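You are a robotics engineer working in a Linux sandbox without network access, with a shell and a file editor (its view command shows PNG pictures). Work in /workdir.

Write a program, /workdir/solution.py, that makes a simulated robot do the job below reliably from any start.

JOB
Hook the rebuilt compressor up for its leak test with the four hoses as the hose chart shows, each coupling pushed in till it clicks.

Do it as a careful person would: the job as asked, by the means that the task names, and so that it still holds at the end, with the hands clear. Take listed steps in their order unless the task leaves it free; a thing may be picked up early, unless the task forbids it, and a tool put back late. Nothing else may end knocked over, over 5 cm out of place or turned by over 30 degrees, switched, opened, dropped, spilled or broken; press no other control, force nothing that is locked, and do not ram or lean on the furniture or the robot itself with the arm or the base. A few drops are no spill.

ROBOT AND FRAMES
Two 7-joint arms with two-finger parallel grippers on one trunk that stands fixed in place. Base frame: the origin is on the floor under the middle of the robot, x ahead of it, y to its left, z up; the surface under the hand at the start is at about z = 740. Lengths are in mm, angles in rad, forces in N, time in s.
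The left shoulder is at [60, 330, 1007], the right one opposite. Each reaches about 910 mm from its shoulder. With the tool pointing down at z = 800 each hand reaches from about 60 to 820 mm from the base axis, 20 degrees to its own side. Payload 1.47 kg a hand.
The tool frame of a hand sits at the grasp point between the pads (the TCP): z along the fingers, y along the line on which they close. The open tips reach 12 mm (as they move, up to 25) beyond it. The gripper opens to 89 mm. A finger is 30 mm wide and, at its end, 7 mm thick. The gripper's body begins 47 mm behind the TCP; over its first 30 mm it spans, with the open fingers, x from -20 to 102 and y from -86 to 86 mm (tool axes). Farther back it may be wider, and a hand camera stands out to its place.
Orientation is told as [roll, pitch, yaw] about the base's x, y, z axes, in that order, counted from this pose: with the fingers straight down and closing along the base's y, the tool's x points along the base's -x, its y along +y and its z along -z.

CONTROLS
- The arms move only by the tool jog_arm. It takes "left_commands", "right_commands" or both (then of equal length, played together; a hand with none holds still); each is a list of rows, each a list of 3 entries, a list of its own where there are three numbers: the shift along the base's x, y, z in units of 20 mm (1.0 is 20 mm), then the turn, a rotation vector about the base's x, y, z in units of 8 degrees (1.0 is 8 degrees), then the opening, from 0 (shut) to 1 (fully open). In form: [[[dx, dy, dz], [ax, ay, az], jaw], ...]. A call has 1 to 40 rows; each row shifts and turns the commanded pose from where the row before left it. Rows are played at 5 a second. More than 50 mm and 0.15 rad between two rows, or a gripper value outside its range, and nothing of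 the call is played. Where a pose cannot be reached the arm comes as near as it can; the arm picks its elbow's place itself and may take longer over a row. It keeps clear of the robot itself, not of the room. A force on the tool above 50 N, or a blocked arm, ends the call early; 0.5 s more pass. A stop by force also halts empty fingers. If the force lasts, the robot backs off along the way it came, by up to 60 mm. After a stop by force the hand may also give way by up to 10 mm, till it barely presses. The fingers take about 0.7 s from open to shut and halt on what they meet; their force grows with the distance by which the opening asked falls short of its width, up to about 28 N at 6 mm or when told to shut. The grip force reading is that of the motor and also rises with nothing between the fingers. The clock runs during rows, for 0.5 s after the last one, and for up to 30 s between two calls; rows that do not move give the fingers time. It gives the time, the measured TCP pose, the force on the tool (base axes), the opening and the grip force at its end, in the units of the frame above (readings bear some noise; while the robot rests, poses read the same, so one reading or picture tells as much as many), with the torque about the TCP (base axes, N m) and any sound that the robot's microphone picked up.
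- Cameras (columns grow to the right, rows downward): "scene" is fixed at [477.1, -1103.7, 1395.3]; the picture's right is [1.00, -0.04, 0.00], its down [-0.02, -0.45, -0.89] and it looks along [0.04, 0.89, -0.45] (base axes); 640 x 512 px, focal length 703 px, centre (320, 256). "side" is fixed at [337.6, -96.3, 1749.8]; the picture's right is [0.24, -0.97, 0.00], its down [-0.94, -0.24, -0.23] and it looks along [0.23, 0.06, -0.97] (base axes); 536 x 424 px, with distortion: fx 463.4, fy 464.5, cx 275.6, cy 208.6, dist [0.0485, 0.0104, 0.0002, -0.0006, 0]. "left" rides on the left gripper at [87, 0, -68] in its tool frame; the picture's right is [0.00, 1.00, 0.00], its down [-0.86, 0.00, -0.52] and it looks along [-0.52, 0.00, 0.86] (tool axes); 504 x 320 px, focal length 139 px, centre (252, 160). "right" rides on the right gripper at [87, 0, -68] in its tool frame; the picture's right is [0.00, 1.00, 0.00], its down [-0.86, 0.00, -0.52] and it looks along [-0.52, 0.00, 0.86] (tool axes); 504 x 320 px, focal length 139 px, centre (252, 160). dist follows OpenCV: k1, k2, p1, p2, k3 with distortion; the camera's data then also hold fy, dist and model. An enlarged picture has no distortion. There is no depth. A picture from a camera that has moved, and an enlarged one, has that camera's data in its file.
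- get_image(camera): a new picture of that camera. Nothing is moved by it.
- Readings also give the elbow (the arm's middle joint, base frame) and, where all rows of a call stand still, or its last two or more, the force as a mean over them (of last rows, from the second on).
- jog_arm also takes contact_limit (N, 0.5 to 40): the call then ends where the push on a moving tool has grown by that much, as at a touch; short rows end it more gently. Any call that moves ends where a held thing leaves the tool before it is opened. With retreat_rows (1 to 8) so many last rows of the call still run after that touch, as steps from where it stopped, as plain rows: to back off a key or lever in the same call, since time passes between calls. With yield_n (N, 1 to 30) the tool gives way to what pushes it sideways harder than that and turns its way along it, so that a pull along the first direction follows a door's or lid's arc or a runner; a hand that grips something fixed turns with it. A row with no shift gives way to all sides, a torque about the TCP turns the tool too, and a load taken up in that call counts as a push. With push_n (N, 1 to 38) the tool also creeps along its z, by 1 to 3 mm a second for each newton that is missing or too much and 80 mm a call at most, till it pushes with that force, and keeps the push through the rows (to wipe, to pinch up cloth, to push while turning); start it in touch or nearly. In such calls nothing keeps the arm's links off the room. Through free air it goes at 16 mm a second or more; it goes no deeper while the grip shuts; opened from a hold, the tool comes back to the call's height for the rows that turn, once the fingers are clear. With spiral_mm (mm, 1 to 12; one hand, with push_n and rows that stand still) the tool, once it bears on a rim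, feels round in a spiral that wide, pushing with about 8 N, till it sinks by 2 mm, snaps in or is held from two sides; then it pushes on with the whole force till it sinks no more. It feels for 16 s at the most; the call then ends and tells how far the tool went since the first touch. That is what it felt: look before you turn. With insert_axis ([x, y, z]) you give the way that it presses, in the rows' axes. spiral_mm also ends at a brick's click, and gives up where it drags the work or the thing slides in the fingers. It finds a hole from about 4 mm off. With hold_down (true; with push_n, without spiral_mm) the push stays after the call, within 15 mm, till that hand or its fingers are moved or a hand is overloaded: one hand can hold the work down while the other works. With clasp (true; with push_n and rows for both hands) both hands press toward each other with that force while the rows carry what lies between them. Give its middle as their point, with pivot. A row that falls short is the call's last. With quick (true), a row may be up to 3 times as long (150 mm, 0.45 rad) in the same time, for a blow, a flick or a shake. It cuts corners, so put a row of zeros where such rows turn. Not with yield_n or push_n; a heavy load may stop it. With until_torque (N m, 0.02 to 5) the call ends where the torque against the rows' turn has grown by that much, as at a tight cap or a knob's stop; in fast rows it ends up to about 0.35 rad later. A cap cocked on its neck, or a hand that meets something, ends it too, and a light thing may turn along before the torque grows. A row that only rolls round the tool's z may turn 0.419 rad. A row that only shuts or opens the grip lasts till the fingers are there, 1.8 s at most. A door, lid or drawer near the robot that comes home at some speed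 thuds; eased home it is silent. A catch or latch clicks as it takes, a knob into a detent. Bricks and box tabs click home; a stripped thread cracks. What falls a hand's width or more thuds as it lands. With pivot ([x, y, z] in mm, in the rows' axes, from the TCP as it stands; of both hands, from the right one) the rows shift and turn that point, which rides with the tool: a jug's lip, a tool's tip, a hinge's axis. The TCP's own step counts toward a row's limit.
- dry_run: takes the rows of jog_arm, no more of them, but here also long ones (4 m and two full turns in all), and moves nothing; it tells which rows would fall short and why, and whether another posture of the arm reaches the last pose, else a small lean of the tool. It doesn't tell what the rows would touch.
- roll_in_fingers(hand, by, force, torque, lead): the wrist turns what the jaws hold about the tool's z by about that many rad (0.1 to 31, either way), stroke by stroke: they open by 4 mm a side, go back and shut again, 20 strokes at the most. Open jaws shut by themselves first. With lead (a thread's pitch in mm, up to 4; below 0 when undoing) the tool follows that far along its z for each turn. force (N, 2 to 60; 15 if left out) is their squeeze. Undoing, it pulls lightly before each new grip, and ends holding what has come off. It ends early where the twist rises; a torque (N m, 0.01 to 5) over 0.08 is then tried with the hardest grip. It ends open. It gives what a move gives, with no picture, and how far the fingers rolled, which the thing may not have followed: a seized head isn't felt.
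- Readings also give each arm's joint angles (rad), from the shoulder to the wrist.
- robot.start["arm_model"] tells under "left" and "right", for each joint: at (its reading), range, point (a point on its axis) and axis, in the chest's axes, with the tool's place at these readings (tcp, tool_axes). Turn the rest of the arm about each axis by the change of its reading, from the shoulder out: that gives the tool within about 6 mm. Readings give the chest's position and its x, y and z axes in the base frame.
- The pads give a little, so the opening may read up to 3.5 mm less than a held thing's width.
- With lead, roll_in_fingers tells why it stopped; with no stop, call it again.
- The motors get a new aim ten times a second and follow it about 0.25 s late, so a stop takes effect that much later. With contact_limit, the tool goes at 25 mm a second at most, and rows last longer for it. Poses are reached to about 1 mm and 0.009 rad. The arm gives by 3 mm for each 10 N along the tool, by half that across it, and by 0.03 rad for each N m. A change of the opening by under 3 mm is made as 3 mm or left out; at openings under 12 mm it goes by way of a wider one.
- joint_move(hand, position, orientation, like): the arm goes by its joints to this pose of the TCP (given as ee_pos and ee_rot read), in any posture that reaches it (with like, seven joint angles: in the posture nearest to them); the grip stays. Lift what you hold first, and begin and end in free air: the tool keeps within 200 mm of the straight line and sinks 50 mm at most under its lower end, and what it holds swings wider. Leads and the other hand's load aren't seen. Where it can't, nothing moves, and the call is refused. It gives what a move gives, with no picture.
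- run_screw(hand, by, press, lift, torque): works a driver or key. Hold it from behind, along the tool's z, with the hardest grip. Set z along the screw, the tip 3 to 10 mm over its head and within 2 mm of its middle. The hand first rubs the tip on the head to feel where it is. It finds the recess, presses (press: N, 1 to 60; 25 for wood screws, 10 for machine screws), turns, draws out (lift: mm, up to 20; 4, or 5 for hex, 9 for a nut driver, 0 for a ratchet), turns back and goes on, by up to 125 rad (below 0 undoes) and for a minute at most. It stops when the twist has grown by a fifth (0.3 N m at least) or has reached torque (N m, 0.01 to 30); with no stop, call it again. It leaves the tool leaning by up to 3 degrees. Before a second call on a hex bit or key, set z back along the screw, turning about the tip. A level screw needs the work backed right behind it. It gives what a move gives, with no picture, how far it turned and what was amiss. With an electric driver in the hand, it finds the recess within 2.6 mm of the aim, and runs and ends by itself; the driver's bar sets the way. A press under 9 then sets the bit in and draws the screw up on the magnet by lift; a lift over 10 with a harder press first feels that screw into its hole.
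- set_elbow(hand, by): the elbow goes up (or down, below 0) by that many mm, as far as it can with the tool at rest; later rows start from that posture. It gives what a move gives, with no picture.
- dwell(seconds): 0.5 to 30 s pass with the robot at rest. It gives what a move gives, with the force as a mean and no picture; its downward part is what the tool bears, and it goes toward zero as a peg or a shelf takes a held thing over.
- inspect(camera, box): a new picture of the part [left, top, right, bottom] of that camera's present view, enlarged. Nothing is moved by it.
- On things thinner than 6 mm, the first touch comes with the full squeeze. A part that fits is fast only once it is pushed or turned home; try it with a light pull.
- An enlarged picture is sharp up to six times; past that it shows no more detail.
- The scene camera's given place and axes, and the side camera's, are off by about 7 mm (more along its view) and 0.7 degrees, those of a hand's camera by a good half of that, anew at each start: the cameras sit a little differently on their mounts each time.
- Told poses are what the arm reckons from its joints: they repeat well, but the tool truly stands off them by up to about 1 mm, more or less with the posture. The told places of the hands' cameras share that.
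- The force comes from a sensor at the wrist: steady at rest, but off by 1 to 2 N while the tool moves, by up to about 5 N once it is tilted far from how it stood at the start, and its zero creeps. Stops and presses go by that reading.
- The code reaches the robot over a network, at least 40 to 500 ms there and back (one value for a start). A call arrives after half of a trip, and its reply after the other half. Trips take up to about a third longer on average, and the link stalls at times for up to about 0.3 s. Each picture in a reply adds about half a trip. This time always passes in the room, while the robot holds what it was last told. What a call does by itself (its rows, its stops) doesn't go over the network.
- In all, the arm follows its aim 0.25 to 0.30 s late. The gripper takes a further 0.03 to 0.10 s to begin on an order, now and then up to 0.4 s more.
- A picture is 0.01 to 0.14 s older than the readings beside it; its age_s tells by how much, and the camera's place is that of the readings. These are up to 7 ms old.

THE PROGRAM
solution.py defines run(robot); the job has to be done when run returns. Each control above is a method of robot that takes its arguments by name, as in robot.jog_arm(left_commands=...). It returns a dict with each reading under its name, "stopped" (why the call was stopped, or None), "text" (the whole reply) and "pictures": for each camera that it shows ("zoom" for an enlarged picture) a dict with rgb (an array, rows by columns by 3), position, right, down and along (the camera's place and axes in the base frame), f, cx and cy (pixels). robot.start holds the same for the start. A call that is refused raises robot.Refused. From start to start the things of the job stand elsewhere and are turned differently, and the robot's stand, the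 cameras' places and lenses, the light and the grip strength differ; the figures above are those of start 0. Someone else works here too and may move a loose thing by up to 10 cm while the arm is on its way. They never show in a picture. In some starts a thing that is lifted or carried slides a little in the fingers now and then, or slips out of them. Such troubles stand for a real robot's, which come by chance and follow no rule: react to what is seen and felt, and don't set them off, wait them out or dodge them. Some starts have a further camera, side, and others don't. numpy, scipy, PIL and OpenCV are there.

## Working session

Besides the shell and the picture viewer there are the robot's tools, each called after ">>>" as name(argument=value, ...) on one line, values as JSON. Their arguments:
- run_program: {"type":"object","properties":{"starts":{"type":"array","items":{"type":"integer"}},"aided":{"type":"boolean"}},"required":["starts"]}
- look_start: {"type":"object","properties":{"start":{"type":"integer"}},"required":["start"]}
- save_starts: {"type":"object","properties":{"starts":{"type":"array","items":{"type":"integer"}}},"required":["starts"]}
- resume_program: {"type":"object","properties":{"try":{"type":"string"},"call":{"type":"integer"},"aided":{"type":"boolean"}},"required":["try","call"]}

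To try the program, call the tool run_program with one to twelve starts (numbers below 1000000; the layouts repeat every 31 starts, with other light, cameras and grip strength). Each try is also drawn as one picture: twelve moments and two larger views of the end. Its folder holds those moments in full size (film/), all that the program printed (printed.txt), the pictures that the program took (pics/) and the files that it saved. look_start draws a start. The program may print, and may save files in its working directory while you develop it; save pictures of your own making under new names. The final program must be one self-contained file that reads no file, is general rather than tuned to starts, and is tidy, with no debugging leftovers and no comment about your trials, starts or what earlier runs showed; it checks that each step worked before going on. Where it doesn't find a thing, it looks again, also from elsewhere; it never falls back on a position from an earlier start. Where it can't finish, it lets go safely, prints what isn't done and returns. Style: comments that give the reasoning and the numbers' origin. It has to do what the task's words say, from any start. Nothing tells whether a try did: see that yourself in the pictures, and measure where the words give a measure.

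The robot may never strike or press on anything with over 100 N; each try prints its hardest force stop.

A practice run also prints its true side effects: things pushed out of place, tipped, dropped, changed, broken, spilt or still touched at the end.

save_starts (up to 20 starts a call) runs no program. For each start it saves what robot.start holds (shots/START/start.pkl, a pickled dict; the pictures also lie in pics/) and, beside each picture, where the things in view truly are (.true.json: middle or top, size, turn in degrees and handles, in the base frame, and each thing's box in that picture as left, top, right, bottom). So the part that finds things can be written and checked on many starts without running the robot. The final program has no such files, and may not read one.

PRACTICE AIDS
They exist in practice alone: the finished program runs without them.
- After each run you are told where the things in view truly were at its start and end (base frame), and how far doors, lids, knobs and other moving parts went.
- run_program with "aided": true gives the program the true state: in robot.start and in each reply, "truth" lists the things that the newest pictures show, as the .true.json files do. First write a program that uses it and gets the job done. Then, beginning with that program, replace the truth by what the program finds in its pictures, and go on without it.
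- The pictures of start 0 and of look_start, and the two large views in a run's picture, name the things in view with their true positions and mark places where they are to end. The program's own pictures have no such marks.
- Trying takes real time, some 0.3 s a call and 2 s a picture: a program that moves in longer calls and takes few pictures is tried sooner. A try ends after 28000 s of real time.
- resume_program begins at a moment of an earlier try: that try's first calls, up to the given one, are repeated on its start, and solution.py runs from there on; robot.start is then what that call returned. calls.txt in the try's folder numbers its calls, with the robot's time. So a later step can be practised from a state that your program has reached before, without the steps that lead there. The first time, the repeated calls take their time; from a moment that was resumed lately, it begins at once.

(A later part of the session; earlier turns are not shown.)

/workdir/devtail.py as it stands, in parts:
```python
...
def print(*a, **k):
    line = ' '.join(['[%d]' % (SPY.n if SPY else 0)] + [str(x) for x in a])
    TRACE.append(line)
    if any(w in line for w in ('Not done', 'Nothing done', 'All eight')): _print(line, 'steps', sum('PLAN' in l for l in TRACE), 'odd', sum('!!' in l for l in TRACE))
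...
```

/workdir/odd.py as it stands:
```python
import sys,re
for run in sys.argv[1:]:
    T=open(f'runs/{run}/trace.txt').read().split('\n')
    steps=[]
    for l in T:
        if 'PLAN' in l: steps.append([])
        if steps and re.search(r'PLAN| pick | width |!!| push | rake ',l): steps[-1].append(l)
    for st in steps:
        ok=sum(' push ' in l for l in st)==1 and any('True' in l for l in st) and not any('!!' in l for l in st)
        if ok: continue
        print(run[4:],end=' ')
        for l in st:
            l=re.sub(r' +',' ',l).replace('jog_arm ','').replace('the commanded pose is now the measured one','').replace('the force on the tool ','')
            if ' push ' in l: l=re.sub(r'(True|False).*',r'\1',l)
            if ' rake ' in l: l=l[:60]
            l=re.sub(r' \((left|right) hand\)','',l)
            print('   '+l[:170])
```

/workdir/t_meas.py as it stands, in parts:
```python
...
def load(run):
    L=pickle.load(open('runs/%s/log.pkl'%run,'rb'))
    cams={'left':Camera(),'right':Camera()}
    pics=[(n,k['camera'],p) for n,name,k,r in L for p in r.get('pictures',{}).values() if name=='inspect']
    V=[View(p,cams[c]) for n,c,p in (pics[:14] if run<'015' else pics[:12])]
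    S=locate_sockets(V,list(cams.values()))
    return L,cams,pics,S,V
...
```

```bash
cd /workdir && python3 odd.py 017_start18 | cut -c1-170 | grep -v ' pick \| width 1[67]' | tail -n +20 | head -60; cat calls.py; python3 calls.py 017_start17 283 292; python3 calls.py 017_start15 355 362; python3 calls.py 017_start15 160 167;  python3 calls.py 017_start15 486 496
```

```text
   [328] !! ['stopped in row 1: changed by as much as was asked; the commanded pose now li']
start18    [347] PLAN right yellow VAC Grip 90
   [369] push 24.2/0 22.3/3 21.2/5 20.7/7 18.2/8 17.4/12 16.8/14 16.1/18 [-6.3 -2.2 17.6] False
start18    [391] PLAN left yellow INLET Grip 73
   [399] !! ['stopped in row 11: changed by as much as was asked; the commanded pose now l']
   [413] push 23.9/0 22.3/2 21.1/6 20.4/8 17.6/8 16.9/13 16.4/15 15.9/19 [-4.1 0.4 19.2] False
   [417] shoulder width 10.8 [0.8 0.4 2.1]
   [424] push 17.0/4 16.9/8 16.7/13 16.4/16 15.9/20 12.3/19 [-0.7 0.3 19.2] True
start18    [444] PLAN right red D Grip 104
   [465] push 24.4/1 22.8/4 22.4/7 21.4/11 18.6/12 18.3/15 17.9/18 [-1.4 -0.7 18.2] False
   [469] shoulder width 10.8 [2. 3.8 2.6]
   [479] push 16.9/5 17.0/8 16.8/13 16.6/16 16.0/19 15.6/24 15.1/26 14.7/30 10.7/30 [-3.7 -1.7 29.5] True
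start18    [518] PLAN left yellow VAC Grip 56
   [526] !! ['stopped in row 11: changed by as much as was asked; the commanded pose now l']
   [550] !! ["stopped in row 1: the arm was blocked (arm near the robot's body); the commanded pose is now the m"]
   [554] !! ["stopped in row 4: the arm was blocked (arm near the robot's body); the commanded pose is now the "]
start18    [558] PLAN right red HIGH Grip 9
   [581] push 23.6/1 22.5/3 21.5/6 20.9/9 17.9/10 17.7/13 17.3/15 16.8/19 [-1. -0.6 18.8] False
   [586] shoulder width 10.4 [2.2 4.4 0.1]
   [595] push 17.0/4 17.0/8 17.0/10 16.9/15 16.8/18 16.4/22 16.1/25 11.7/23 [ 1.2 -0.5 23. ] True
start18    [621] PLAN right yellow VAC Grip 54
   [629] !! ['stopped in row 3: changed by as much as was asked; the commanded pose now l']
   [630] !! ['stopped in row 2: changed by as much as was asked; the commanded pose now l']
   [631] !! ['stopped in row 2: changed by as much as was asked; the commanded pose now l']
   [632] !! ['stopped in row 2: changed by as much as was asked; the commanded pose now l']
   [640] !! ['stopped in row 2: changed by as much as was asked; the commanded pose now l']
   [643] !! ['stopped in row 1: changed by as much as was asked; the commanded pose now l']
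   [646] !! ['stopped in row 1: changed by as much as was asked; the commanded pose now l']
   [650] !! ["stopped in row 4: the arm was blocked (arm near the robot's body); the commanded pose is now the m"]
   [654] !! ['stopped in row 2: changed by as much as was asked; the commanded pose now l']
   [657] !! ['stopped in row 1: changed by as much as was asked; the commanded pose now l']
   [660] !! ['stopped in row 1: changed by as much as was asked; the commanded pose now l']
   [674] !! ['stopped in row 1: changed by as much as was asked; the commanded pose now l']
   [677] !! ['stopped in row 1: changed by as much as was asked; the commanded pose now l']
   [680] !! ['stopped in row 1: changed by as much as was asked; the commanded pose now l']
   [683] !! ['stopped in row 1: changed by as much as was asked; the commanded pose now l']
   [686] !! ['stopped in row 1: changed by as much as was asked; the commanded pose now l']
import sys,pickle,numpy as np
np.set_printoptions(suppress=True,precision=0,linewidth=200)
L=pickle.load(open('runs/%s/log.pkl'%sys.argv[1],'rb'))
for n,name,k,r in L[int(sys.argv[2])-1:int(sys.argv[3])]:
    if name in('dry_run',): continue
    hs=[h for h in('left','right') if h+'_commands' in k or k.get('hand')==h or k.get('camera')==h]
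    s='%d %s t=%.0f'%(n,name,r.get('clock',0))
    for h in hs:
        if h+'_ee_pos' not in r: continue
        if h+'_commands' in k:
            c=k[h+'_commands']; s+=' rows %d by %s gap %.0f'%(len(c),20*np.sum([x[0] for x in c],0),c[-1][2]*89)
        s+=' %s %s rot %s F %s w %.0f'%(h[0],np.array(r[h+'_ee_pos']),np.degrees(r[h+'_ee_rot']),np.array(r[h+'_ft_force']),r[h+'_grip_width'])
    if name in ('dwell','inspect') and len(sys.argv)<5: continue
    print(s,k.get('contact_limit',''),(r.get('stopped') or '')[:70])
283 jog_arm t=577 rows 3 by [-1. -1. -3.] gap 0 r [657.  25. 820.] rot [ -0.  76. 180.] F [-5. -2. 20.] w 16  
284 jog_arm t=579 rows 5 by [-1. -0. 10.] gap 0 r [657.  25. 819.] rot [ -2.  77. 178.] F [5. 5. 5.] w 16  
285 jog_arm t=580 rows 2 by [0. 0. 0.] gap 21 r [657.  25. 819.] rot [ -2.  77. 178.] F [0. 2. 1.] w 21  
286 jog_arm t=582 rows 5 by [ 0.  0. 24.] gap 21 r [653.  23. 838.] rot [ -1.  76. 179.] F [0. 2. 1.] w 21 10 
287 jog_arm t=587 rows 5 by [-86.   2.  45.] gap 21 r [566.  25. 882.] rot [  0.  75. 180.] F [0. 1. 1.] w 21 15.0 
288 jog_arm t=597 rows 13 by [-106.    0.  168.] gap 21 r [ 461.   24. 1050.] rot [  0.  75. 180.] F [0. 2. 1.] w 21 15.0 
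289 jog_arm t=600 rows 12 by [ -31. -444.   30.] gap 28 r [ 429. -419. 1080.] rot [ -0.  28. 180.] F [0. 1. 1.] w 28  
290 joint_move t=602 r [ 430. -420. 1080.] rot [   0.   28. -180.] F [0. 0. 0.] w 28  
291 jog_arm t=604 rows 8 by [ -76. -271. -104.] gap 28 l [353. 149. 975.] rot [  -0.   33. -180.] F [0. 0. 0.] w 28  
355 jog_arm t=683 rows 3 by [-0. -0. -3.] gap 0 r [ 656. -275.  920.] rot [  0.  79. 180.] F [-3. -2. 18.] w 16  
356 jog_arm t=684 rows 5 by [-0. -0.  9.] gap 0 r [ 656. -275.  920.] rot [   1.   79. -179.] F [ 1. -1.  4.] w 16  
357 jog_arm t=686 rows 2 by [0. 0. 0.] gap 21 r [ 656. -275.  919.] rot [   1.   79. -179.] F [ 0. -1.  1.] w 21  
358 jog_arm t=688 rows 5 by [ 0.  0. 20.] gap 21 r [ 655. -276.  936.] rot [ -1.  79. 179.] F [-0. -1. -0.] w 21 10 
359 jog_arm t=689 rows 2 by [0. 0. 0.] gap 0 r [ 655. -275.  936.] rot [ -1.  79. 179.] F [2. 1. 0.] w 16  
360 jog_arm t=690 rows 5 by [-89.  -0.  44.] gap 0 r [ 654. -275.  937.] rot [ -1.  79. 179.] F [2. 1. 0.] w 16 15.0 stopped in row 1 (right hand): the force on the tool changed by as muc
361 jog_arm t=692 rows 15 by [ -54. -106. -155.] gap 0 r [ 654. -276.  938.] rot [   7.   78. -170.] F [2. 0. 0.] w 16 10 stopped in row 2 (right hand): the force on the tool changed by as muc
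362 jog_arm t=693 rows 2 by [0. 0. 0.] gap 32 r [ 654. -276.  937.] rot [   7.   78. -170.] F [-0. -1. -0.] w 32  
160 jog_arm t=275 rows 3 by [-0. -0. -3.] gap 0 r [658.  76. 838.] rot [ -1.  75. 179.] F [-5. -1. 28.] w 10  
161 jog_arm t=276 rows 3 by [-1. -0. -3.] gap 0 r [658.  76. 838.] rot [ -1.  75. 179.] F [-5. -0. 32.] w 10  
162 jog_arm t=277 rows 3 by [-1. -0. -3.] gap 0 r [658.  76. 838.] rot [ -1.  75. 179.] F [-7. -2. 35.] w 10  
163 jog_arm t=279 rows 3 by [-1. -0. -3.] gap 0 r [658.  76. 838.] rot [ -1.  75. 179.] F [-7. -2. 39.] w 10  
164 jog_arm t=280 rows 3 by [-1. -0. -3.] gap 0 r [657.  76. 837.] rot [ -1.  75. 179.] F [-6. -1. 41.] w 10  
165 jog_arm t=282 rows 3 by [-1. -0. -3.] gap 0 r [658.  76. 837.] rot [ -2.  75. 178.] F [-5. -1.  3.] w 10  stopped in row 3 (right hand): the arm was blocked; the commanded pose
166 jog_arm t=283 rows 6 by [-90.   0.  45.] gap 0 r [653.  75. 838.] rot [ -3.  75. 177.] F [0. 1. 0.] w 10 15.0 stopped in row 2 (right hand): the force on the tool changed by as muc
167 jog_arm t=284 rows 13 by [ -70. -181.  -59.] gap 0 r [653.  75. 839.] rot [ -1.  74. 179.] F [-1. -1.  1.] w 10 10 stopped in row 1 (right hand): the force on the tool changed by as muc
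486 jog_arm t=948 rows 6 by [  76. -210.   27.] gap 28 r [ 430. -359. 1001.] rot [   0.   25. -180.] F [-0. -1.  0.] w 28  
489 jog_arm t=951 rows 3 by [  0. -61.  79.] gap 28 r [ 430. -420. 1080.] rot [  -0.   28. -180.] F [-0. -1.  0.] w 28  
490 jog_arm t=968 rows 10 by [   1. -339. -190.] gap 28 l [431.  81. 890.] rot [ -0.  55. 180.] F [2. 0. 4.] w 28 15.0 
493 jog_arm t=976 rows 6 by [ 10. 200.  21.] gap 28 l [436. 171. 900.] rot [  0.  57. 180.] F [ 2. -0.  4.] w 28 15.0 stopped in row 3 (left hand): the arm was blocked (arm near the robot'
496 jog_arm t=990 rows 8 by [ -6. 249. 180.] gap 28 l [ 430.  420. 1080.] rot [  0.  28. 180.] F [ 1. -0.  2.] w 28 15.0 
```

```bash
cd /workdir && for r in 016_start3 017_start3 017_start1 017_start19 017_start27 017_start29 017_start16; do awk -v r=$r '/PLAN/{h=$3; s=$5} / push /{ n=split($0,a," "); line=$0; sub(/^\[[0-9]+\] push /,"",line); sub(/wrist/,"W",line); m=match(line,/\[/); tr=substr(line,1,m-2); k=split(tr,t," "); rest=substr(line,m); sub(/ \[[^\]]*\] \[[^\]]*\]$/,"",rest); gsub(/ +/," ",rest); printf "%s %s %s %s %s %s", substr(r,1,3) substr(r,10), substr(h,1,1), s, t[k-1], t[k], rest} / eased /{gsub(/ +/," "); $1="";$2=""; print $0}' runs/$r/trace.txt; done | cut -c1-200
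```

```text
0163 l GAS 16.2/20 11.8/16 [-3.8 1.3 16.1] True  [-0.61 0.51 11.73] [ 5. -0.5 2.2]
0163 l N2 13.0/23 8.7/23 [-0.3 0.1 22.9] True  [0.65 0.58 8.55] [ 4.1 -0.6 2.4]
0163 l HIGH 13.7/37 10.2/-8 [-6.2 2.2 -7.5] True  [-0.56 0.4 10.17] [-6.2 2.2 -7.5]
0163 r D 16.2/23 12.0/21 [-0.7 -1.1 21.1] True  [-0.02 0.39 11.98] [4.5 1.2 2.9]
0163 l LOW 14.2/34 7.7/29 [ 0.8 -1. 28.6] True  [0.12 0.97 7.7 ] [ 4.8 -0.9 4.1]
0163 r S 15.1/18 11.0/15 [-1.5 1.4 14.8] True  [-0.09 0.23 10.99] [3.8 1.9 4.3]
0163 l VAC 15.2/18 11.5/15 [-2.9 1.8 14.8] True  [-0.33 0.93 11.46] [ 4. -0.9 4.1]
0163 l INLET 13.4/19 9.7/18 [-2.2 1.3 18. ] True  [0.35 0.42 9.76] [ 5.5 -0.1 3.8]
0173 l GAS 15.2/18 10.6/14 [-2.5 1.7 14. ] True snapped bent [-0.01 1.27 0.02] W 869  [-0.36 0.85 10.54] [ 5.3 -0.5 3.3] [-0.12 0.17 -0.1 ]
0173 l N2 13.4/23 9.1/22 [-0.1 0.9 21.6] True snapped bent [-0.39 1.95 -0.39] W 807  [-0.53 0.86 9.04] [ 5.8 -1.2 2. ] [0.07 0.12 0.04]
0173 l HIGH 15.8/27 11.2/26 [ 2.4 0. 25.7] True snapped bent [ 0.24 2.41 -0.21] W 757  [-0.68 0.66 11.18] [2.6 0. 3.1] [ 0.23 0.06 -0.27]
0173 r D 15.4/28 10.5/25 [-2.7 -0.7 24.9] True snapped bent [-0.48 2.6 0.07] W 970  [ 0.52 0.44 10.49] [6.6 1.7 3.3] [ 0.15 1.03 -0.36]
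0173 l LOW 14.9/24 11.0/23 [-1.9 0.9 22.6] True snapped bent [ 0.31 2.18 -0.42] W 781  [-0.45 0.29 10.88] [ 6. -2.9 4.8] [-0.01 -0.23 0.24]
0173 r S 16.1/16 12.2/14 [-0.5 -0.7 13.9] True snapped bent [-0.16 1.27 0.47] W 845  [-0.69 0.33 12.16] [2.6 1. 2.7] [0.1 0.17 0.1 ]
0173 l VAC 15.1/18 10.9/16 [-1. 1.5 15.6] True snapped bent [0.25 1.67 0.16] W 872  [-0.24 0.7 10.71] [ 3.2 -0.2 3.5] [-0.07 0.11 0.13]
0173 l INLET 13.5/17 9.1/15 [-0.3 0.9 14.8] True snapped bent [-0.29 0.87 -0.31] W 803  [0.91 0.39 9. ] [ 3.2 -0.2 4. ] [ 0.16 -0. 0.08]
0171 l N2 14.7/27 10.3/25 [ 0.8 0.1 24.9] True snapped bent [ 0.53 2.35 -0.51] W 813  [ 0.08 0.11 10.34] [ 2.7 -0.5 2.8] [ 0.13 0.12 -0.25]
0171 r GAS 15.4/16 10.9/14 [-0.6 -0.4 14.2] True snapped bent [-0.35 1.32 0.34] W 829  [-0.14 0.24 10.89] [2.9 2.9 4.5] [-0.31 -0.17 -0.12]
0171 l LOW 14.2/25 9.9/24 [ 0.1 0.8 23.8] True snapped bent [ 0.31 2.36 -0.31] W 857  [0.03 0.1 9.8 ] [ 4.3 -0.7 4. ] [ 0.22 0.23 -0.25]
0171 r S 16.0/15 11.5/14 [-0.2 0.6 14.4] True snapped bent [0.12 1.61 0.32] W 850  [-0.16 0.25 11.46] [1.9 1.3 4. ] [ 0.07 -0. -0.42]
0171 l HIGH 14.5/19 10.2/18 [-2.6 0.6 18.5] True snapped bent [ 0.76 1.43 -0.12] W 777  [ 0.12 -0.05 10.17] [ 0.8 -1.4 4.1] [ 0.37 0.23 -0.11]
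0171 r D 15.9/24 11.4/20 [-0.6 0.2 20.4] True snapped bent [0.1 1.95 0.29] W 911  [-0.07 0.4 11.31] [2.2 0.6 3.7] [-0.17 -0. -0.21]
0171 r VAC 15.1/22 10.7/20 [-1.8 -0.2 20.4] True snapped bent [-0.66 2.07 0.39] W 866  [-0.46 0.19 10.83] [5.6 3.5 3.3] [-0.39 0.46 -0.23]
0171 l INLET 14.5/21 10.3/20 [-2.5 -0.4 20.1] True snapped bent [ 0.49 2.06 -0.05] W 783  [-0.12 -0.25 10.25] [ 3.5 -0.1 3.4] [ 0.11 0.11 -0.07]
01719 l N2 15.0/20 10.9/20 [ 1.9 -0.5 19.7] True snapped bent [ 0.21 1.21 -0.25] W 801  [-0.3 -0.25 10.94] [1.9 0.7 3.1] [-0.06 -0.23 -0.22]
01719 r GAS 14.8/28 10.4/26 [-2.5 -1.6 25.5] True snapped bent [-0.85 2.42 0.48] W 872  [-0.4 -0.13 10.41] [9.2 5.4 4. ] [-0.22 0.69 -0.19]
01719 l HIGH 15.3/22 11.0/21 [-2.2 1.4 20.9] True snapped bent [0.51 1.71 0.21] W 810  [-0.27 -0.14 10.91] [ 4.1 -2. 4. ] [0.17 0.51 0.15]
01719 r D 13.5/24 9.0/22 [-1. -0.6 22.5] True snapped bent [-0.09 2.01 -0.18] W 853  [0.21 0.59 9.1 ] [3.6 1.5 2.2] [-0.31 0.06 -0.13]
01719 r VAC 16.5/20 12.2/18 [-4.9 -0.8 18.5] True snapped bent [-0.48 1.91 0.15] W 866  [-1.01 0.04 12.07] [5.6 3.7 2.7] [-0.39 0.29 -0.3 ]
01719 l INLET 14.9/22 10.9/21 [-1.4 0.8 20.9] True snapped bent [-0.37 2.18 0.05] W 792  [ 0.16 -0.16 10.85] [ 4.4 -2. 1.9] [-0.24 0.23 0.44]
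01719 l LOW 14.7/19 10.9/17 [ 0.3 0.2 17.4] True snapped bent [ 0.25 1.78 -0.25] W 805  [-0.79 -0.02 11. ] [ 2.5 -0.7 3.1] [ 0. 0.29 -0.06]
01719 r S 13.4/20 9.1/19 [-0.9 -1.3 19.1] True snapped bent [0.23 2.01 0.03] W 841  [-0.28 -0.01 9.14] [3.3 1.1 4.4] [ 0.1 -0.23 -0.07]
01727 l GAS 26.7/11 26.7/14 [ 0.6 0.3 14.4] False astray bent [-0.03 0.86 -0.21] W 823  [-1.2 -0.42 23.96] [-2.1 -1.6 1.5] [ 0.14 -0.4 -0.02]
01727 l GAS 14.2/23 10.1/22 [-0.3 -0.2 22. ] True snapped bent [0.18 2.42 0.05] W 807  [-0.13 -0.18 10.06] [ 1.5 -1.2 4.2] [0.31 0.4 0.07]
01727 l N2 15.0/24 10.9/22 [-0.6 0.9 21.8] True snapped bent [-0.12 2.13 0.21] W 770  [ 0.35 -0.34 10.89] [ 3.5 -2.2 3.8] [0.04 0.23 0.4 ]
01727 r VAC 15.9/22 11.8/20 [-0.1 0.4 20.5] True snapped bent [-0.76 2.13 0.53] W 783  [-0.49 -0. 11.94] [2.4 1.3 3. ] [-0.25 0.46 0.03]
01727 l INLET 15.2/18 11.2/16 [-0.1 -0.9 16.5] True snapped bent [ 0.08 2.01 -0.06] W 779  [ 0.1 -0.01 11.29] [4.1 0.3 1.9] [0.15 0.4 0.27]
01727 l HIGH 16.2/28 11.7/24 [-0.8 0.4 24. ] True snapped bent [ 0.6 2.38 -0.37] W 869  [-0.85 0.02 11.78] [ 9.2 -4.8 3.6] [0.34 0.64 0.07]
01727 r D 15.1/26 10.7/24 [-1.7 0.9 24. ] True snapped bent [-0.34 2.29 -0.18] W 835  [-0.42 -0.19 10.56] [6.2 0.3 2.6] [-0.03 0.23 -0.23]
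01727 l LOW 24.8/12 24.9/17 [-0.7 1.1 16.8] False astray bent [ 0.07 1.66 -0.24] W 814  [-1.28 -0.54 22.31] [-2.3 1.2 1.9] [-0.21 0. 0.03]
01727 l LOW 15.1/34 6.9/28 [ 1.7 -0.1 27.8] True snapped bent [ 0.71 2.76 -0.44] W 796  [-0.72 -0.02 6.99] [ 5.2 -1.5 4.3] [0.2 0.12 0.08]
01727 r S 15.5/25 10.9/21 [ 1. 0.5 20.9] True snapped bent [-0.29 2.18 0.4 ] W 850  [-0.43 -0.05 10.96] [2.1 1.1 3.2] [-0.22 0.23 0.1 ]
01729 r N2 16.4/22 12.3/20 [-1.2 -0.2 19.9] True snapped bent [-0.63 1.79 0.2 ] W 882  [-0.65 0.35 12.17] [5. 4.7 4.4] [-0.4 0.3 -0.18]
01729 r GAS 15.2/27 11.1/26 [-1.7 -1.9 25.8] True snapped bent [-0.8 2.08 0.43] W 830  [-0.82 0.76 11.15] [6.4 6. 4.7] [-0.13 0.63 0.02]
01729 l LOW 14.3/25 10.3/23 [-1.9 0.9 22.9] True snapped bent [ 0.88 2.25 -0.18] W 792  [-0.74 -0.09 10.37] [ 3.4 -2.2 4.1] [0.23 0.34 0.2 ]
01729 r S 15.2/22 10.8/20 [-0.6 0.2 20.2] True snapped bent [ 0.47 2.18 -0.07] W 885  [-0.5 0.39 10.65] [-0.4 0.7 3.6] [0.03 0.17 0.05]
01729 r HIGH 16.2/16 12.2/13 [-2.8 -1.1 12.7] True snapped bent [-0.29 1.62 0.14] W 867  [-0.81 0.38 12.09] [5. 0.8 2.1] [ 0.08 0.4 -0.19]
01729 r D 14.9/24 10.7/20 [-0.1 -0.5 20.4] True snapped bent [0.11 1.78 0.35] W 855  [-0.2 -0.06 10.72] [1.2 0.8 3.9] [-0.05 0.06 0.18]
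01729 r VAC 15.5/31 11.0/28 [-2.3 -1.6 27.5] True snapped bent [-0.89 2.69 0.44] W 860  [-0.65 -0.02 11.08] [7.9 3.4 3.5] [-0.66 0.52 -0.26]
01729 l INLET 14.0/26 10.0/23 [-1.6 1.2 23.2] True snapped bent [-0.15 2.47 -0.22] W 797  [0.11 0.09 9.96] [ 3.4 -2.2 3.2] [0.11 0.17 0.27]
01716 l N2 16.7/20 12.2/19 [ 0.4 -0.1 18.8] True snapped bent [0.15 1.72 0.17] W 813  [-0.79 0.04 12.12] [ 3. -1. 4.9] [ 0.07 -0.17 -0.01]
01716 l GAS 14.0/23 9.6/21 [ 1.2 0.8 21.4] True snapped bent [0.3 2.07 0.06] W 809  [ 0. -0.06 9.59] [ 3.1 -0.8 3. ] [ 0.14 0.11 -0.14]
01716 l VAC 14.8/18 10.2/16 [-3.3 1.4 16.3] True snapped bent [ 0.29 1.56 -0.2 ] W 860  [-0.06 0.23 10.24] [ 5.4 -0.8 2.8] [-0.11 0.23 -0.1 ]
01716 l INLET 15.6/20 11.3/16 [-1.1 0.4 16.5] True snapped bent [ 0.07 1.78 -0.14] W 806  [ 0.29 0.21 11.43] [ 1.6 -0.4 4.9] [0.15 0.06 0.21]
01716 l HIGH 15.8/23 11.6/23 [ 0.2 0.2 22.7] True snapped bent [0.11 2.19 0.04] W 757  [-0.55 0.11 11.68] [ 1.9 -0.6 4.4] [-0.13 0.28 -0.1 ]
01716 l LOW 17.0/29 12.3/26 [ 0.6 0.2 25.9] True snapped bent [ 0.57 2.52 -0.04] W 811  [-0.96 -0.17 12.41] [ 4.8 -1.4 4.8] [ 0.12 0.46 -0.01]
01716 r D 15.8/23 11.3/22 [-2.2 -1.2 21.6] True snapped bent [0.14 2.12 0.15] W 840  [ 0.2 0.16 11.27] [3.8 1.6 2.6] [-0.01 0.11 -0.17]
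01716 r S 16.0/26 11.8/24 [ 0.9 0.1 23.8] True snapped bent [-0.32 2.41 -0.09] W 839  [-0.64 -0.03 11.78] [4.9 1.8 3.1] [-0.19 0. -0.09]
```

```bash
cd /workdir && python3 - <<'E'
import pickle
for run,ns in (('017_start15',(489,490,493,496,679,758)),('017_start17',(521,524,531,534))):
    L=pickle.load(open('/workdir/runs/%s/log.pkl'%run,'rb'))
    for n in ns:
        _,name,k,r=L[n-1]
        print(n,name,r['left_ee_pos'],r['left_joint angles'],r['left_elbow'],r['right_ee_pos'],r['right_joint angles'],(r['stopped'] or '')[:300])
E
python3 odd.py 017_start0 017_start20 017_start6 017_start16 017_start19 017_start27 017_start1 017_start3 017_start29 | cut -c1-170 | grep -v ' width 1[67]' | head -90; grep -h "seated?\|empty" runs/017_start{1,3,6,16,19,27,29}/trace.txt | awk '{print $3,$0}' | cut -c1-80 | sort | grep -v "N2\|GAS\|INLET\|HIGH"
```

```text
489 jog_arm [429.7, 419.6, 1079.6] [0.206, -0.775, -0.393, 2.494, -0.26, 0.901, -0.038] [-103.2, 384.0, 1250.0] [430.0, -420.0, 1080.1] [0.161, -0.761, -0.363, 2.492, -0.213, 0.897, -0.077] 
490 jog_arm [430.6, 80.9, 889.5] [-0.66, -0.85, 1.506, 2.813, -0.194, -0.197, 1.286] [-80.0, 155.1, 1203.1] [430.0, -419.9, 1080.1] [0.161, -0.761, -0.361, 2.492, -0.213, 0.897, -0.075] 
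493 jog_arm [436.0, 170.8, 899.5] [-1.293, -0.133, 2.224, 2.894, 1.002, -0.815, -0.098] [80.9, 251.0, 1293.1] [430.1, -419.8, 1080.1] [0.161, -0.761, -0.361, 2.492, -0.213, 0.897, -0.075] stopped in row 3 (left hand): the arm was blocked (arm near the robot's body); the commanded pose is now the measured one
496 jog_arm [430.0, 420.5, 1080.1] [-1.618, 0.963, 2.25, 2.056, 2.103, -1.398, -2.398] [91.0, 553.7, 1201.1] [430.1, -419.9, 1080.1] [0.161, -0.761, -0.361, 2.492, -0.213, 0.897, -0.077] 
679 jog_arm [435.4, 178.1, 899.3] [-1.382, -0.101, 2.292, 2.911, 0.983, -0.838, -0.108] [86.9, 259.8, 1295.0] [429.8, -419.3, 1080.5] [0.213, -0.773, -0.396, 2.487, -0.26, 0.909, -0.033] stopped in row 4 (left hand): the arm was blocked (arm near the robot's body); the commanded pose is now the measured one
758 jog_arm [435.9, 194.1, 901.6] [-1.557, -0.059, 2.41, 2.951, 0.92, -0.883, -0.101] [94.1, 273.1, 1297.1] [429.5, -419.6, 1080.0] [0.241, -0.784, -0.421, 2.491, -0.283, 0.909, -0.023] stopped in row 4 (left hand): the arm was blocked (arm near the robot's body); the commanded pose is now the measured one
521 jog_arm [431.1, 80.5, 890.0] [-0.66, -0.836, 1.531, 2.813, -0.077, -0.192, 1.194] [-78.0, 155.8, 1205.0] [429.8, -420.3, 1079.9] [0.216, -0.773, -0.405, 2.485, -0.258, 0.911, -0.042] 
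524 jog_arm [435.4, 177.5, 900.7] [-1.37, -0.11, 2.288, 2.906, 0.998, -0.84, -0.108] [85.0, 256.9, 1294.0] [429.8, -420.2, 1080.0] [0.216, -0.773, -0.405, 2.485, -0.258, 0.911, -0.042] stopped in row 4 (left hand): the arm was blocked (arm near the robot's body); the commanded pose is now the measured one
531 jog_arm [429.7, 420.4, 1079.9] [-1.627, 0.946, 2.244, 2.051, 2.119, -1.388, -2.41] [88.8, 550.0, 1205.1] [435.1, -172.7, 899.8] [-1.297, -0.12, 2.222, 2.901, 0.998, -0.82, -0.105] stopped in row 3 (right hand): the arm was blocked (arm near the robot's body); the commanded pose is now the measured one
534 jog_arm [429.7, 420.6, 1079.8] [-1.627, 0.946, 2.244, 2.051, 2.119, -1.388, -2.412] [88.8, 550.0, 1205.1] [434.8, -175.7, 902.1] [-1.286, -0.086, 2.206, 2.901, 1.016, -0.822, -0.148] stopped in row 1 (right hand): the arm was blocked (arm near the robot's body); the commanded pose is now the measured one
start0    [130] PLAN right green GAS Rake 40
   [133] rake right Rake(pose=Pose(position=array([596.86, -99.
start0    [287] PLAN right red HIGH Grip 37
   [294] pick right [ 0.94 0.32 -0.11] 0.44 28.0 [ 1.64 -0.51 0.44] [-0.26 0.58 -0.77] [0.14 0.11] ERR [-0.38 -1.64 0.04] tilt 39/39
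   [296] width 18.2 [-10.2 -1.3 4.9] [-5.72 1.98 1.08] depth 2.0
start0    [333] PLAN right red HIGH Grip 27
   [340] pick right [ 0.94 -0.06 -0.34] 0.26 28.0 [0.86 0.3 1.84] [-0.19 0.64 -0.75] [0.17 0.12] ERR [-0.37 -1.02 1.98] tilt 41/40
start0    [382] PLAN right green GAS Grip 9
   [389] pick right [ 0.56 0.41 -0.72] 0.44 28.0 [-0. 0.29 1.53] [-0.33 -0.7 -0.63] [0.03 0.04] ERR [-1.25 0.35 0.41] tilt 51/51
   [401] push 24.2/0 24.2/3 24.3/7 24.3/11 24.3/14 [-3.4 -2.1 14.1] False
   [420] push 23.5/0 22.9/3 22.4/7 17.4/6 17.4/8 17.3/11 16.8/14 16.0/18 15.8/20 15.4/23 15.2/26 10.7/22 [-0.1 -0.6 22.2] True
start0    [441] PLAN right red HIGH Rake 44
   [444] rake right Rake(pose=Pose(position=array([678.72, -31.
start0    [463] PLAN right red HIGH Grip 24
   [470] pick right [ 0.78 -0.22 -0.59] 0.26 22.0 [-0.25 0.22 1.45] [-0.3 0.72 -0.62] [0.09 0.05] ERR [-0.71 -1.33 0.51] tilt 51/51
start0    [498] PLAN right red HIGH Rake 47
   [501] rake right Rake(pose=Pose(position=array([678.84, -58.
start0    [521] PLAN right blue LOW Grip 21
   [528] pick right [ 0.94 0.01 -0.34] 0.26 22.0 [0.53 0.42 1.75] [-0.27 0.62 -0.73] [0.12 0.12] ERR [ 0.42 -0.42 0.66] tilt 42/42
   [529] !! ['stopped in row 10: changed by as much as was asked; the commanded pose now ']
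   [529] width 22.1 [ 0.5 -0.1 -0.1] [-10. -1.58 5.38] depth 2.0
start0    [547] PLAN right blue LOW Rake 47
   [550] rake right Rake(pose=Pose(position=array([693.58, -24.
start0    [569] PLAN right red HIGH Grip 3
   [576] pick right [ 0.82 -0.04 -0.57] 0.26 28.0 [0.84 1.06 0.73] [-0.46 0.6 -0.65] [0.04 0.04] ERR [-0.04 -0.07 0.51] tilt 49/49
start0    [604] PLAN right red HIGH Grip 18
   [611] pick right [ 0.65 -0.32 -0.69] 0.26 28.0 [-0.19 0.79 0.04] [-0.46 0.62 -0.64] [0.04 0.04] ERR [-0.75 -0.5 -0.1 ] tilt 50/49
   [621] push 25.9/3 25.8/7 25.8/13 [-6. -3.1 13.1] False
   [640] push 24.3/0 22.2/2 20.8/5 20.0/7 19.4/11 16.7/11 16.7/14 15.7/18 15.4/20 15.0/25 14.4/27 14.4/31 10.2/28 [-1.1 -0.3 27.6] True
start0    [666] PLAN right blue LOW Grip 51
   [673] pick right [ 0.82 -0.17 -0.55] 0.26 28.0 [-0.12 0.25 2.64] [-0.37 0.63 -0.68] [0.07 0.07] ERR [-0.88 -0.64 0.93] tilt 46/46
   [674] width 29.0 [-4.3 -0.7 7.7] [-1.49 3.71 5.41] depth 2.0
start0    [696] PLAN right blue LOW Rake 52
   [699] rake right Rake(pose=Pose(position=array([720.47, -60.
start20    [336] PLAN left red HIGH Grip 105
   [343] pick left [-0. 0.04 -1. ] 0.26 22.0 [-0.14 0.09 0.02] [-0.05 1. 0.03] [0.08 0.07] ERR [-0.55 -0.03 0.06] tilt 91/90
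   [346] !! ['stopped in row 3: the held thing left the tool; ']
start20    [364] PLAN left red HIGH Rake 116
   [367] !! ['stopped in row 8: changed by as much as was asked; the commanded pose now li']
   [367] rake left Rake(pose=Pose(position=array([633.31, 251. 
start6    [343] PLAN right blue S Grip 106
   [350] pick right [ 0. 0.04 -1. ] 0.26 28.0 [-0.61 2.56 3.92] [-0.13 -0.99 0.02] [0.07 0.11] ERR [0.61 2.22 2.07] tilt 90/90
   [353] !! ['stopped in row 2: the held thing left the tool; ']
start6    [371] PLAN right blue S Rake 138
   [374] rake right Rake(pose=Pose(position=array([ 602.81, -20
start6    [441] PLAN right blue LOW Grip 24
   [448] pick right [ 0.98 -0.07 -0.16] 0.26 28.0 [-1.32 1.46 -0.5 ] [-0.16 0.26 -0.95] [0.12 0.21] ERR [-0.09 1.3 -2.02] tilt 17/17
   [466] push 24.6/0 21.1/0 19.0/2 17.6/5 16.8/7 14.5/8 14.0/12 13.8/14 12.7/18 12.2/20 8.2/19 [ 1.1 -0.2 19. ] True
   [476] !! ["stopped in row 4: the arm was blocked (arm near the robot's body); the commanded pose is now the m"]
start16    [200] PLAN left yellow INLET Grip 21
   [207] pick left [ 0.47 -0.21 -0.86] 0.26 22.0 [ 0.53 -0.19 1.19] [-0.38 0.84 -0.39] [0.11 0.12] ERR [-0.02 -0.12 -0.52] tilt 67/67
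   [208] !! ['stopped in row 10: changed by as much as was asked; the commanded pose now l']
   [223] push 24.4/0 22.5/2 20.9/6 19.0/5 17.6/10 17.0/13 16.7/16 15.6/20 11.3/16 [-1.1 0.4 16.5] True
start16    [243] PLAN left blue LOW Rake 110
   [246] !! ['stopped in row 9: changed by as much as was asked; the commanded pose now li']
   [246] rake left Rake(pose=Pose(position=array([615.57, 239.8
start19    [347] PLAN left blue LOW Rake 108
   [350] rake left Rake(pose=Pose(position=array([621.95, 197.2
start19    [414] PLAN right blue S Grip 4
   [421] pick right [ 0.46 0.43 -0.78] 0.26 28.0 [-0.71 -0.04 2.98] [-0.18 -0.79 -0.58] [0.05 0.07] ERR [-0.06 1.17 1.94] tilt 54/55
   [424] !! ['stopped in row 7: the held thing left the tool; ']
start19    [442] PLAN right blue S Grip 5
   [449] pick right [ 0.12 0.39 -0.91] 0.26 28.0 [ 0.72 -1.43 0.09] [-0.23 -0.88 -0.41] [0.06 0.06] ERR [ 1.68 -0.62 0.88] tilt 65/64
   [466] push 23.0/-0 20.6/-0 19.3/4 18.4/7 15.5/6 15.0/11 14.7/13 13.7/17 13.4/20 9.1/19 [-0.9 -1.3 19.1] True
   [478] !! ["stopped in row 1: the arm was blocked (arm near the robot's body); the commanded pose is now the m"]
start27    [67] PLAN left green GAS Grip 66
   [74] pick left [ 0.82 0.31 -0.49] 0.26 28.0 [-1.83 1.27 2.57] [ 0.21 -0.96 -0.17] [0.04 0.05] ERR [-2.47 2.16 0.8 ] tilt 80/80
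   [85] push 26.7/4 26.7/7 26.7/11 26.7/14 [ 0.6 0.3 14.4] False
   [103] push 23.7/0 21.6/0 20.5/4 19.6/7 16.6/7 16.4/10 16.1/14 15.7/18 14.6/20 14.2/23 10.1/22 [-0.3 -0.2 22. ] True
start27    [352] PLAN left blue LOW Rake 104
   [355] rake left Rake(pose=Pose(position=array([617.59, 247.9
start27    [374] PLAN left blue LOW Grip 66
   [381] pick left [ 0.03 -0.05 -1. ] 0.26 28.0 [-0.13 -1.14 -0.04] [-0.55 0.83 0.02] [0.05 0.11] ERR [ 0.1 -0.98 -0.55] tilt 91/90
   [393] push 24.9/1 24.9/5 24.9/9 24.8/12 24.9/17 [-0.7 1.1 16.8] False
   [414] push 24.3/0 21.9/1 20.8/5 20.1/7 19.4/10 16.7/10 16.6/15 16.5/17 16.2/20 15.9/24 15.5/27 15.3/30 15.1/34 6.9/28 [ 1.7 -0.1 27.8] True
D [426] seated? D [ 0.01  0.72 -1.  ] [0.08]
D [427] seated? D [-0.26  0.06 -0.6 ] [0.09]
D [438] seated? D [-0.29 -0.05 -2.09] [0.08]
D [452] seated? D [-0.17  0.29 -1.38] [0.08]
D [479] seated? D [-0.18  0.23 -1.52] [0.07]
D [485] seated? D [ 0.15  0.84 -1.31] [0.08]
D [486] seated? D [-0.24  0.27 -2.96] [0.08]
LOW [426] seated? LOW [-0.51  0.02 -0.81] [0.31 0.43]
LOW [427] seated? LOW [-0.11 -0.21 -0.96] [0.42 0.41]
LOW [438] seated? LOW [-0.61 -0.07 -0.27] [0.33 0.36]
LOW [452] seated? LOW [-0.14  0.15 -1.06] [0.31 0.33 0.23]
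LOW [479] seated? LOW [-0.28  0.1  -1.01] [0.25 0.3 ]
LOW [485] seated? LOW [-0.45  0.16 -1.28] [0.3  0.44]
LOW [486] seated? LOW [-0.78  0.23 -1.35] [0.26 0.36]
S [426] seated? S [-0.28  0.4  -1.37] [0.07]
S [427] seated? S [-0.18 -0.01 -1.05] [0.09]
S [438] seated? S [-0.16  0.44 -2.01] [0.05]
S [452] seated? S [-0.15  0.14 -1.35] [0.1]
S [479] seated? S [-0.11  0.16 -1.68] [0.04]
S [485] seated? S [ 0.    0.79 -1.3 ] [0.07]
S [486] seated? S [-0.16  0.37 -3.21] [0.05]
VAC [426] seated? VAC [-0.2   0.32 -1.51] [0.51 0.43]
VAC [427] seated? VAC [ 0.1   0.05 -0.91] [0.56 0.41 0.47]
VAC [438] seated? VAC [-0.35  0.13 -1.  ] [0.48 0.48]
VAC [452] seated? VAC [-0.17  0.41 -1.28] [0.48 0.46]
VAC [479] seated? VAC [-0.18  0.36 -1.65] [0.4  0.31 0.32]
VAC [485] seated? VAC [-0.25  0.6  -2.36] [0.52 0.49]
VAC [486] seated? VAC [-0.44  0.51 -1.7 ] [0.35 0.49]
```

```bash
cd /workdir && grep -v "push\|eased\|score\|held\|elbow\|flat\|mounts\|tips" runs/017_start0/trace.txt | sed 's/  */ /g; s/\.0\b//g' | cut -c1-330 | sed -n '4,200p' | grep -v "out of reach" | head -150
```

```text
[52] {'yellow': ['INLET', 'VAC'], 'green': ['N2', 'GAS'], 'blue': ['LOW', 'S'], 'red': ['HIGH', 'D']}
[52] =====
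[66] loose [('yellow', [460, 239, 747], [0, 1, 0]), ('yellow', [430, -294, 748], [-0.1, -1, -0.1]), ('green', [533, 296, 745], [-0, 1, -0]), ('green', [547, -129, 748], [0.1, -1, -0]), ('blue', [604, 291, 745], [0.1, 1, -0]), ('blue', [562, -202, 748], [-0.1, -1, -0]), ('red', [507, 189, 747], [0, 1, 0]), ('red', [482, -326, 748
[66] yellow INLET 90 [101, 103]
[66] yellow INLET 90 []
[66] yellow VAC 82 [89, 91]
[66] yellow VAC 82 []
[66] green N2 66 [78, 80]
[66] green N2 66 []
[66] green GAS 71 [298, 321]
[66] green GAS 71 []
[66] blue LOW 61 []
[66] blue LOW 61 [109, 109, 112]
[66] blue S 97 [105, 107]
[66] blue S 97 []
[66] red HIGH 72 [85, 139]
[66] red HIGH 72 []
[66] red D 108 [115, 117]
[66] red D 108 []
[67] PLAN left green N2 Grip 78
[74] pick left [ 0. -0.03 -1. ] 0.26 28 [0.85 1.68 1.7 ] [-0.04 1. 0.01] [0.06 0.06] ERR [-0.37 0.14 -0.9 ] tilt 90/90
[76] width 16.5 [-0.4 0.4 0.6] [-0.88 -0.35 0.83] depth -0.3
[98] REFUSED joint_move it found no way there; nothing moved
[99] =====
[113] loose [('yellow', [430, -294, 748], [-0.1, -1, -0.1]), ('green', [567, -80, 760], [-0.3, -0.5, -0.8]), ('blue', [609, 297, 740], [0, 1, 0.1]), ('blue', [562, -202, 747], [-0.1, -1, -0.1]), ('red', [482, -325, 748], [-0, -1, -0.1])]
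[113] yellow VAC 83 [90, 91]
[113] yellow VAC 83 []
[113] green GAS 0 [2, 2, 3]
[113] green GAS 0 [40, 40, 42]
[113] blue LOW 60 []
[113] blue LOW 60 [114, 114, 117]
[113] blue S 97 [104, 106]
[113] blue S 97 []
[113] red D 108 [115, 117]
[113] red D 108 []
[130] PLAN right green GAS Rake 40
[133] rake right Rake(pose=Pose(position=array([596.86, -99.95, 776.44]), axes=array([[-0.56, -0.83, 0. ],
 [-0.83, 0.56, -0. ],
 [ 0. , -0. , -1. ]])), pull=array([-91.26, 61.41, -0. ])) [-0.06 0.35 -0.54]
[137] =====
[151] loose [('yellow', [430, -294, 748], [-0.1, -1, -0.1]), ('blue', [609, 297, 740], [0, 1, 0.1]), ('blue', [562, -202, 748], [-0.1, -1, -0]), ('red', [483, -322, 748], [0.1, -1, -0.1])]
[151] yellow VAC 83 [89, 91, 102]
[151] yellow VAC 83 []
[151] blue LOW 60 []
[151] blue LOW 60 [114, 114, 117]
[151] blue S 97 [105, 106]
[151] blue S 97 []
[151] red D 111 [118, 120]
[151] red D 111 []
[152] PLAN right yellow VAC Grip 89
[159] pick right [ 0.01 0.09 -1. ] 0.26 28 [ 0.19 -0.99 -0.55] [-0.06 -1. -0. ] [0.07 0.05] ERR [-1.02 0.85 -0.36] tilt 89/90
[161] width 16.5 [-0.5 -0.1 1.5] [-0.11 -0.95 0.44] depth -0
[184] =====
[198] loose [('blue', [609, 296, 741], [0, 1, 0.1]), ('blue', [562, -201, 747], [-0.1, -1, -0.1]), ('red', [483, -322, 748], [0.1, -1, -0.1])]
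[198] blue LOW 60 []
[198] blue LOW 60 [115, 115, 116]
[198] blue S 97 [104, 106]
[198] blue S 97 []
[198] red D 111 [119, 120]
[198] red D 111 []
[199] PLAN right blue S Grip 104
[206] pick right [ 0. 0.08 -1. ] 0.26 28 [ 0.45 -0.6 0.62] [-0.1 -0.99 0.02] [0.06 0.07] ERR [-1.12 0.69 -0.52] tilt 91/90
[208] width 16.5 [-0.3 0.4 1. ] [-0.71 0.24 -0.21] depth -0.6
[229] =====
[243] loose [('red', [483, -322, 748], [0.1, -1, -0.1])]
[243] red D 111 [119, 121]
[243] red D 111 []
[244] PLAN right red D Grip 119
[251] pick right [-0.01 0.05 -1. ] 0.26 28 [ 0.69 -0.71 -0.2 ] [ 0.1 -0.99 0.01] [0.04 0.05] ERR [-1.35 -0.32 -0.65] tilt 90/90
[253] width 16.5 [-0.7 0.1 0.9] [-0.25 -0.06 0.4 ] depth -0.4
[272] =====
[286] loose [('blue', [630, 22, 762], [-0.3, 0.5, -0.8]), ('red', [621, 5, 760], [-0.3, 0.6, -0.8])]
[286] blue LOW 0 [279, 288, 294]
[286] blue LOW 0 [47, 47, 49]
[286] red HIGH 0 [37, 99, 113]
[286] red HIGH 0 [44, 44, 46]
[287] PLAN right red HIGH Grip 37
[294] pick right [ 0.94 0.32 -0.11] 0.44 28 [ 1.64 -0.51 0.44] [-0.26 0.58 -0.77] [0.14 0.11] ERR [-0.38 -1.64 0.04] tilt 39/39
[296] width 18.2 [-10.2 -1.3 4.9] [-5.72 1.98 1.08] depth 2
[302] =====
[316] loose [('green', [467, -55, 757], [-0.7, -0.5, -0.4]), ('red', [624, 15, 760], [-0.2, 0.6, -0.7])]
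[316] green GAS 0 [3, 4, 4]
[316] green GAS 0 []
[316] red HIGH 0 [27, 29, 36]
[316] red HIGH 0 [44, 44, 46]
[333] PLAN right red HIGH Grip 27
[340] pick right [ 0.94 -0.06 -0.34] 0.26 28 [0.86 0.3 1.84] [-0.19 0.64 -0.75] [0.17 0.12] ERR [-0.37 -1.02 1.98] tilt 41/40
[342] width 17.2 [0.2 0.1 0.1] [ 0.13 -0.02 0.42] depth 2
[347] wrist too low 778.0819319218118
[353] =====
[367] loose [('green', [566, -116, 756], [-0.3, -0.7, -0.6]), ('blue', [627, 52, 759], [-0.3, 0.6, -0.7]), ('red', [625, 17, 759], [-0.2, 0.7, -0.7])]
[367] green GAS 0 [3, 4, 5]
[367] green GAS 0 [40, 40, 42]
[367] blue LOW 0 [23, 36, 44]
[367] blue LOW 0 [50, 50, 51]
[367] red HIGH 0 [45, 63, 85]
[367] red HIGH 0 [44, 44, 46]
[382] PLAN right green GAS Grip 9
[389] pick right [ 0.56 0.41 -0.72] 0.44 28 [-0. 0.29 1.53] [-0.33 -0.7 -0.63] [0.03 0.04] ERR [-1.25 0.35 0.41] tilt 51/51
[391] width 16.5 [ 0.3 -0.1 0.1] [ 0.28 -1.01 0.7 ] depth 2
[426] =====
[440] loose [('red', [626, 17, 759], [-0.2, 0.7, -0.7])]
[440] red HIGH 0 [45, 45, 74]
[440] red HIGH 0 [44, 44, 46]
[441] PLAN right red HIGH Rake 44
[444] rake right Rake(pose=Pose(position=array([678.72, -31.59, 831.45]), axes=array([[-0.3 , 0.95, 0. ],
 [ 0.95, 0.3 , 0. ],
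 [ 0. , 0. , -1. ]])), pull=array([-104.92, -33.05, 0. ])) [0.18 0.39 0.75]
[448] =====
[462] loose [('blue', [629, 50, 758], [-0.3, 0.6, -0.7]), ('red', [605, 29, 757], [-0.3, 0.7, -0.6])]
[462] blue LOW 0 [31, 44, 70]
[462] blue LOW 0 [50, 50, 51]
[462] red HIGH 0 [24, 24, 25]
[462] red HIGH 0 [47, 47, 49]
[463] PLAN right red HIGH Grip 24
[470] pick right [ 0.78 -0.22 -0.59] 0.26 22 [-0.25 0.22 1.45] [-0.3 0.72 -0.62] [0.09 0.05] ERR [-0.71 -1.33 0.51] tilt 51/51
[472] width 16.8 [ 0.3 -0.4 0.5] [-0.54 0.28 -0.08] depth 2
[477] wrist too low 778.2705665203144
[483] =====
[497] loose [('blue', [629, 48, 758], [-0.3, 0.6, -0.7]), ('red', [607, 29, 757], [-0.3, 0.7, -0.6])]
[497] blue LOW 0 [47, 53, 84]
[497] blue LOW 0 [50, 50, 51]
[497] red HIGH 0 [48, 49, 53]
[497] red HIGH 0 [47, 47, 49]
[498] PLAN right red HIGH Rake 47
[501] rake right Rake(pose=Pose(position=array([678.84, -58.32, 850.43]), axes=array([[-0.35, 0.94, 0. ],
 [ 0.94, 0.35, 0. ],
 [ 0. , 0. , -1. ]])), pull=array([-102.87, -38.96, 0. ])) [0.16 0.42 0.37]
[505] =====
[519] loose [('blue', [627, 50, 758], [-0.3, 0.6, -0.7]), ('red', [600, 28, 756], [-0.3, 0.7, -0.6])]
[519] blue LOW 0 [21, 32, 36]
[519] blue LOW 0 [50, 50, 50]
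[519] red HIGH 0 [38, 38, 42]
[519] red HIGH 0 [50, 50, 52]
[521] PLAN right blue LOW Grip 21
[528] pick right [ 0.94 0.01 -0.34] 0.26 22 [0.53 0.42 1.75] [-0.27 0.62 -0.73] [0.12 0.12] ERR [ 0.42 -0.42 0.66] tilt 42/42
[529] !! jog_arm ['stopped in row 10 (right hand): the force on the tool changed by as much as was asked; the commanded pose now ']
[529] width 22.1 [ 0.5 -0.1 -0.1] [-10. -1.58 5.38] depth 2
[532] =====
[546] loose [('blue', [632, 60, 759], [-0.2, 0.7, -0.7]), ('red', [632, 38, 757], [-0.2, 0.8, -0.6])]
[546] blue LOW 0 [359, 419, 430]
[546] blue LOW 0 [47, 47, 49]
[546] red HIGH 0 [266, 269]
[546] red HIGH 0 [50, 50, 52]
[547] PLAN right blue LOW Rake 47
[550] rake right Rake(pose=Pose(position=array([693.58, -24.26, 860.77]), axes=array([[-0.27, 0.96, 0. ],
 [ 0.96, 0.27, 0. ],
 [ 0. , 0. , -1. ]])), pull=array([-105.86, -29.9 , 0. ])) [0.22 0.06 0.53]
[554] =====
[568] loose [('blue', [613, 62, 757], [-0.3, 0.7, -0.7]), ('red', [561, 10, 757], [-0.4, 0.6, -0.7])]
```

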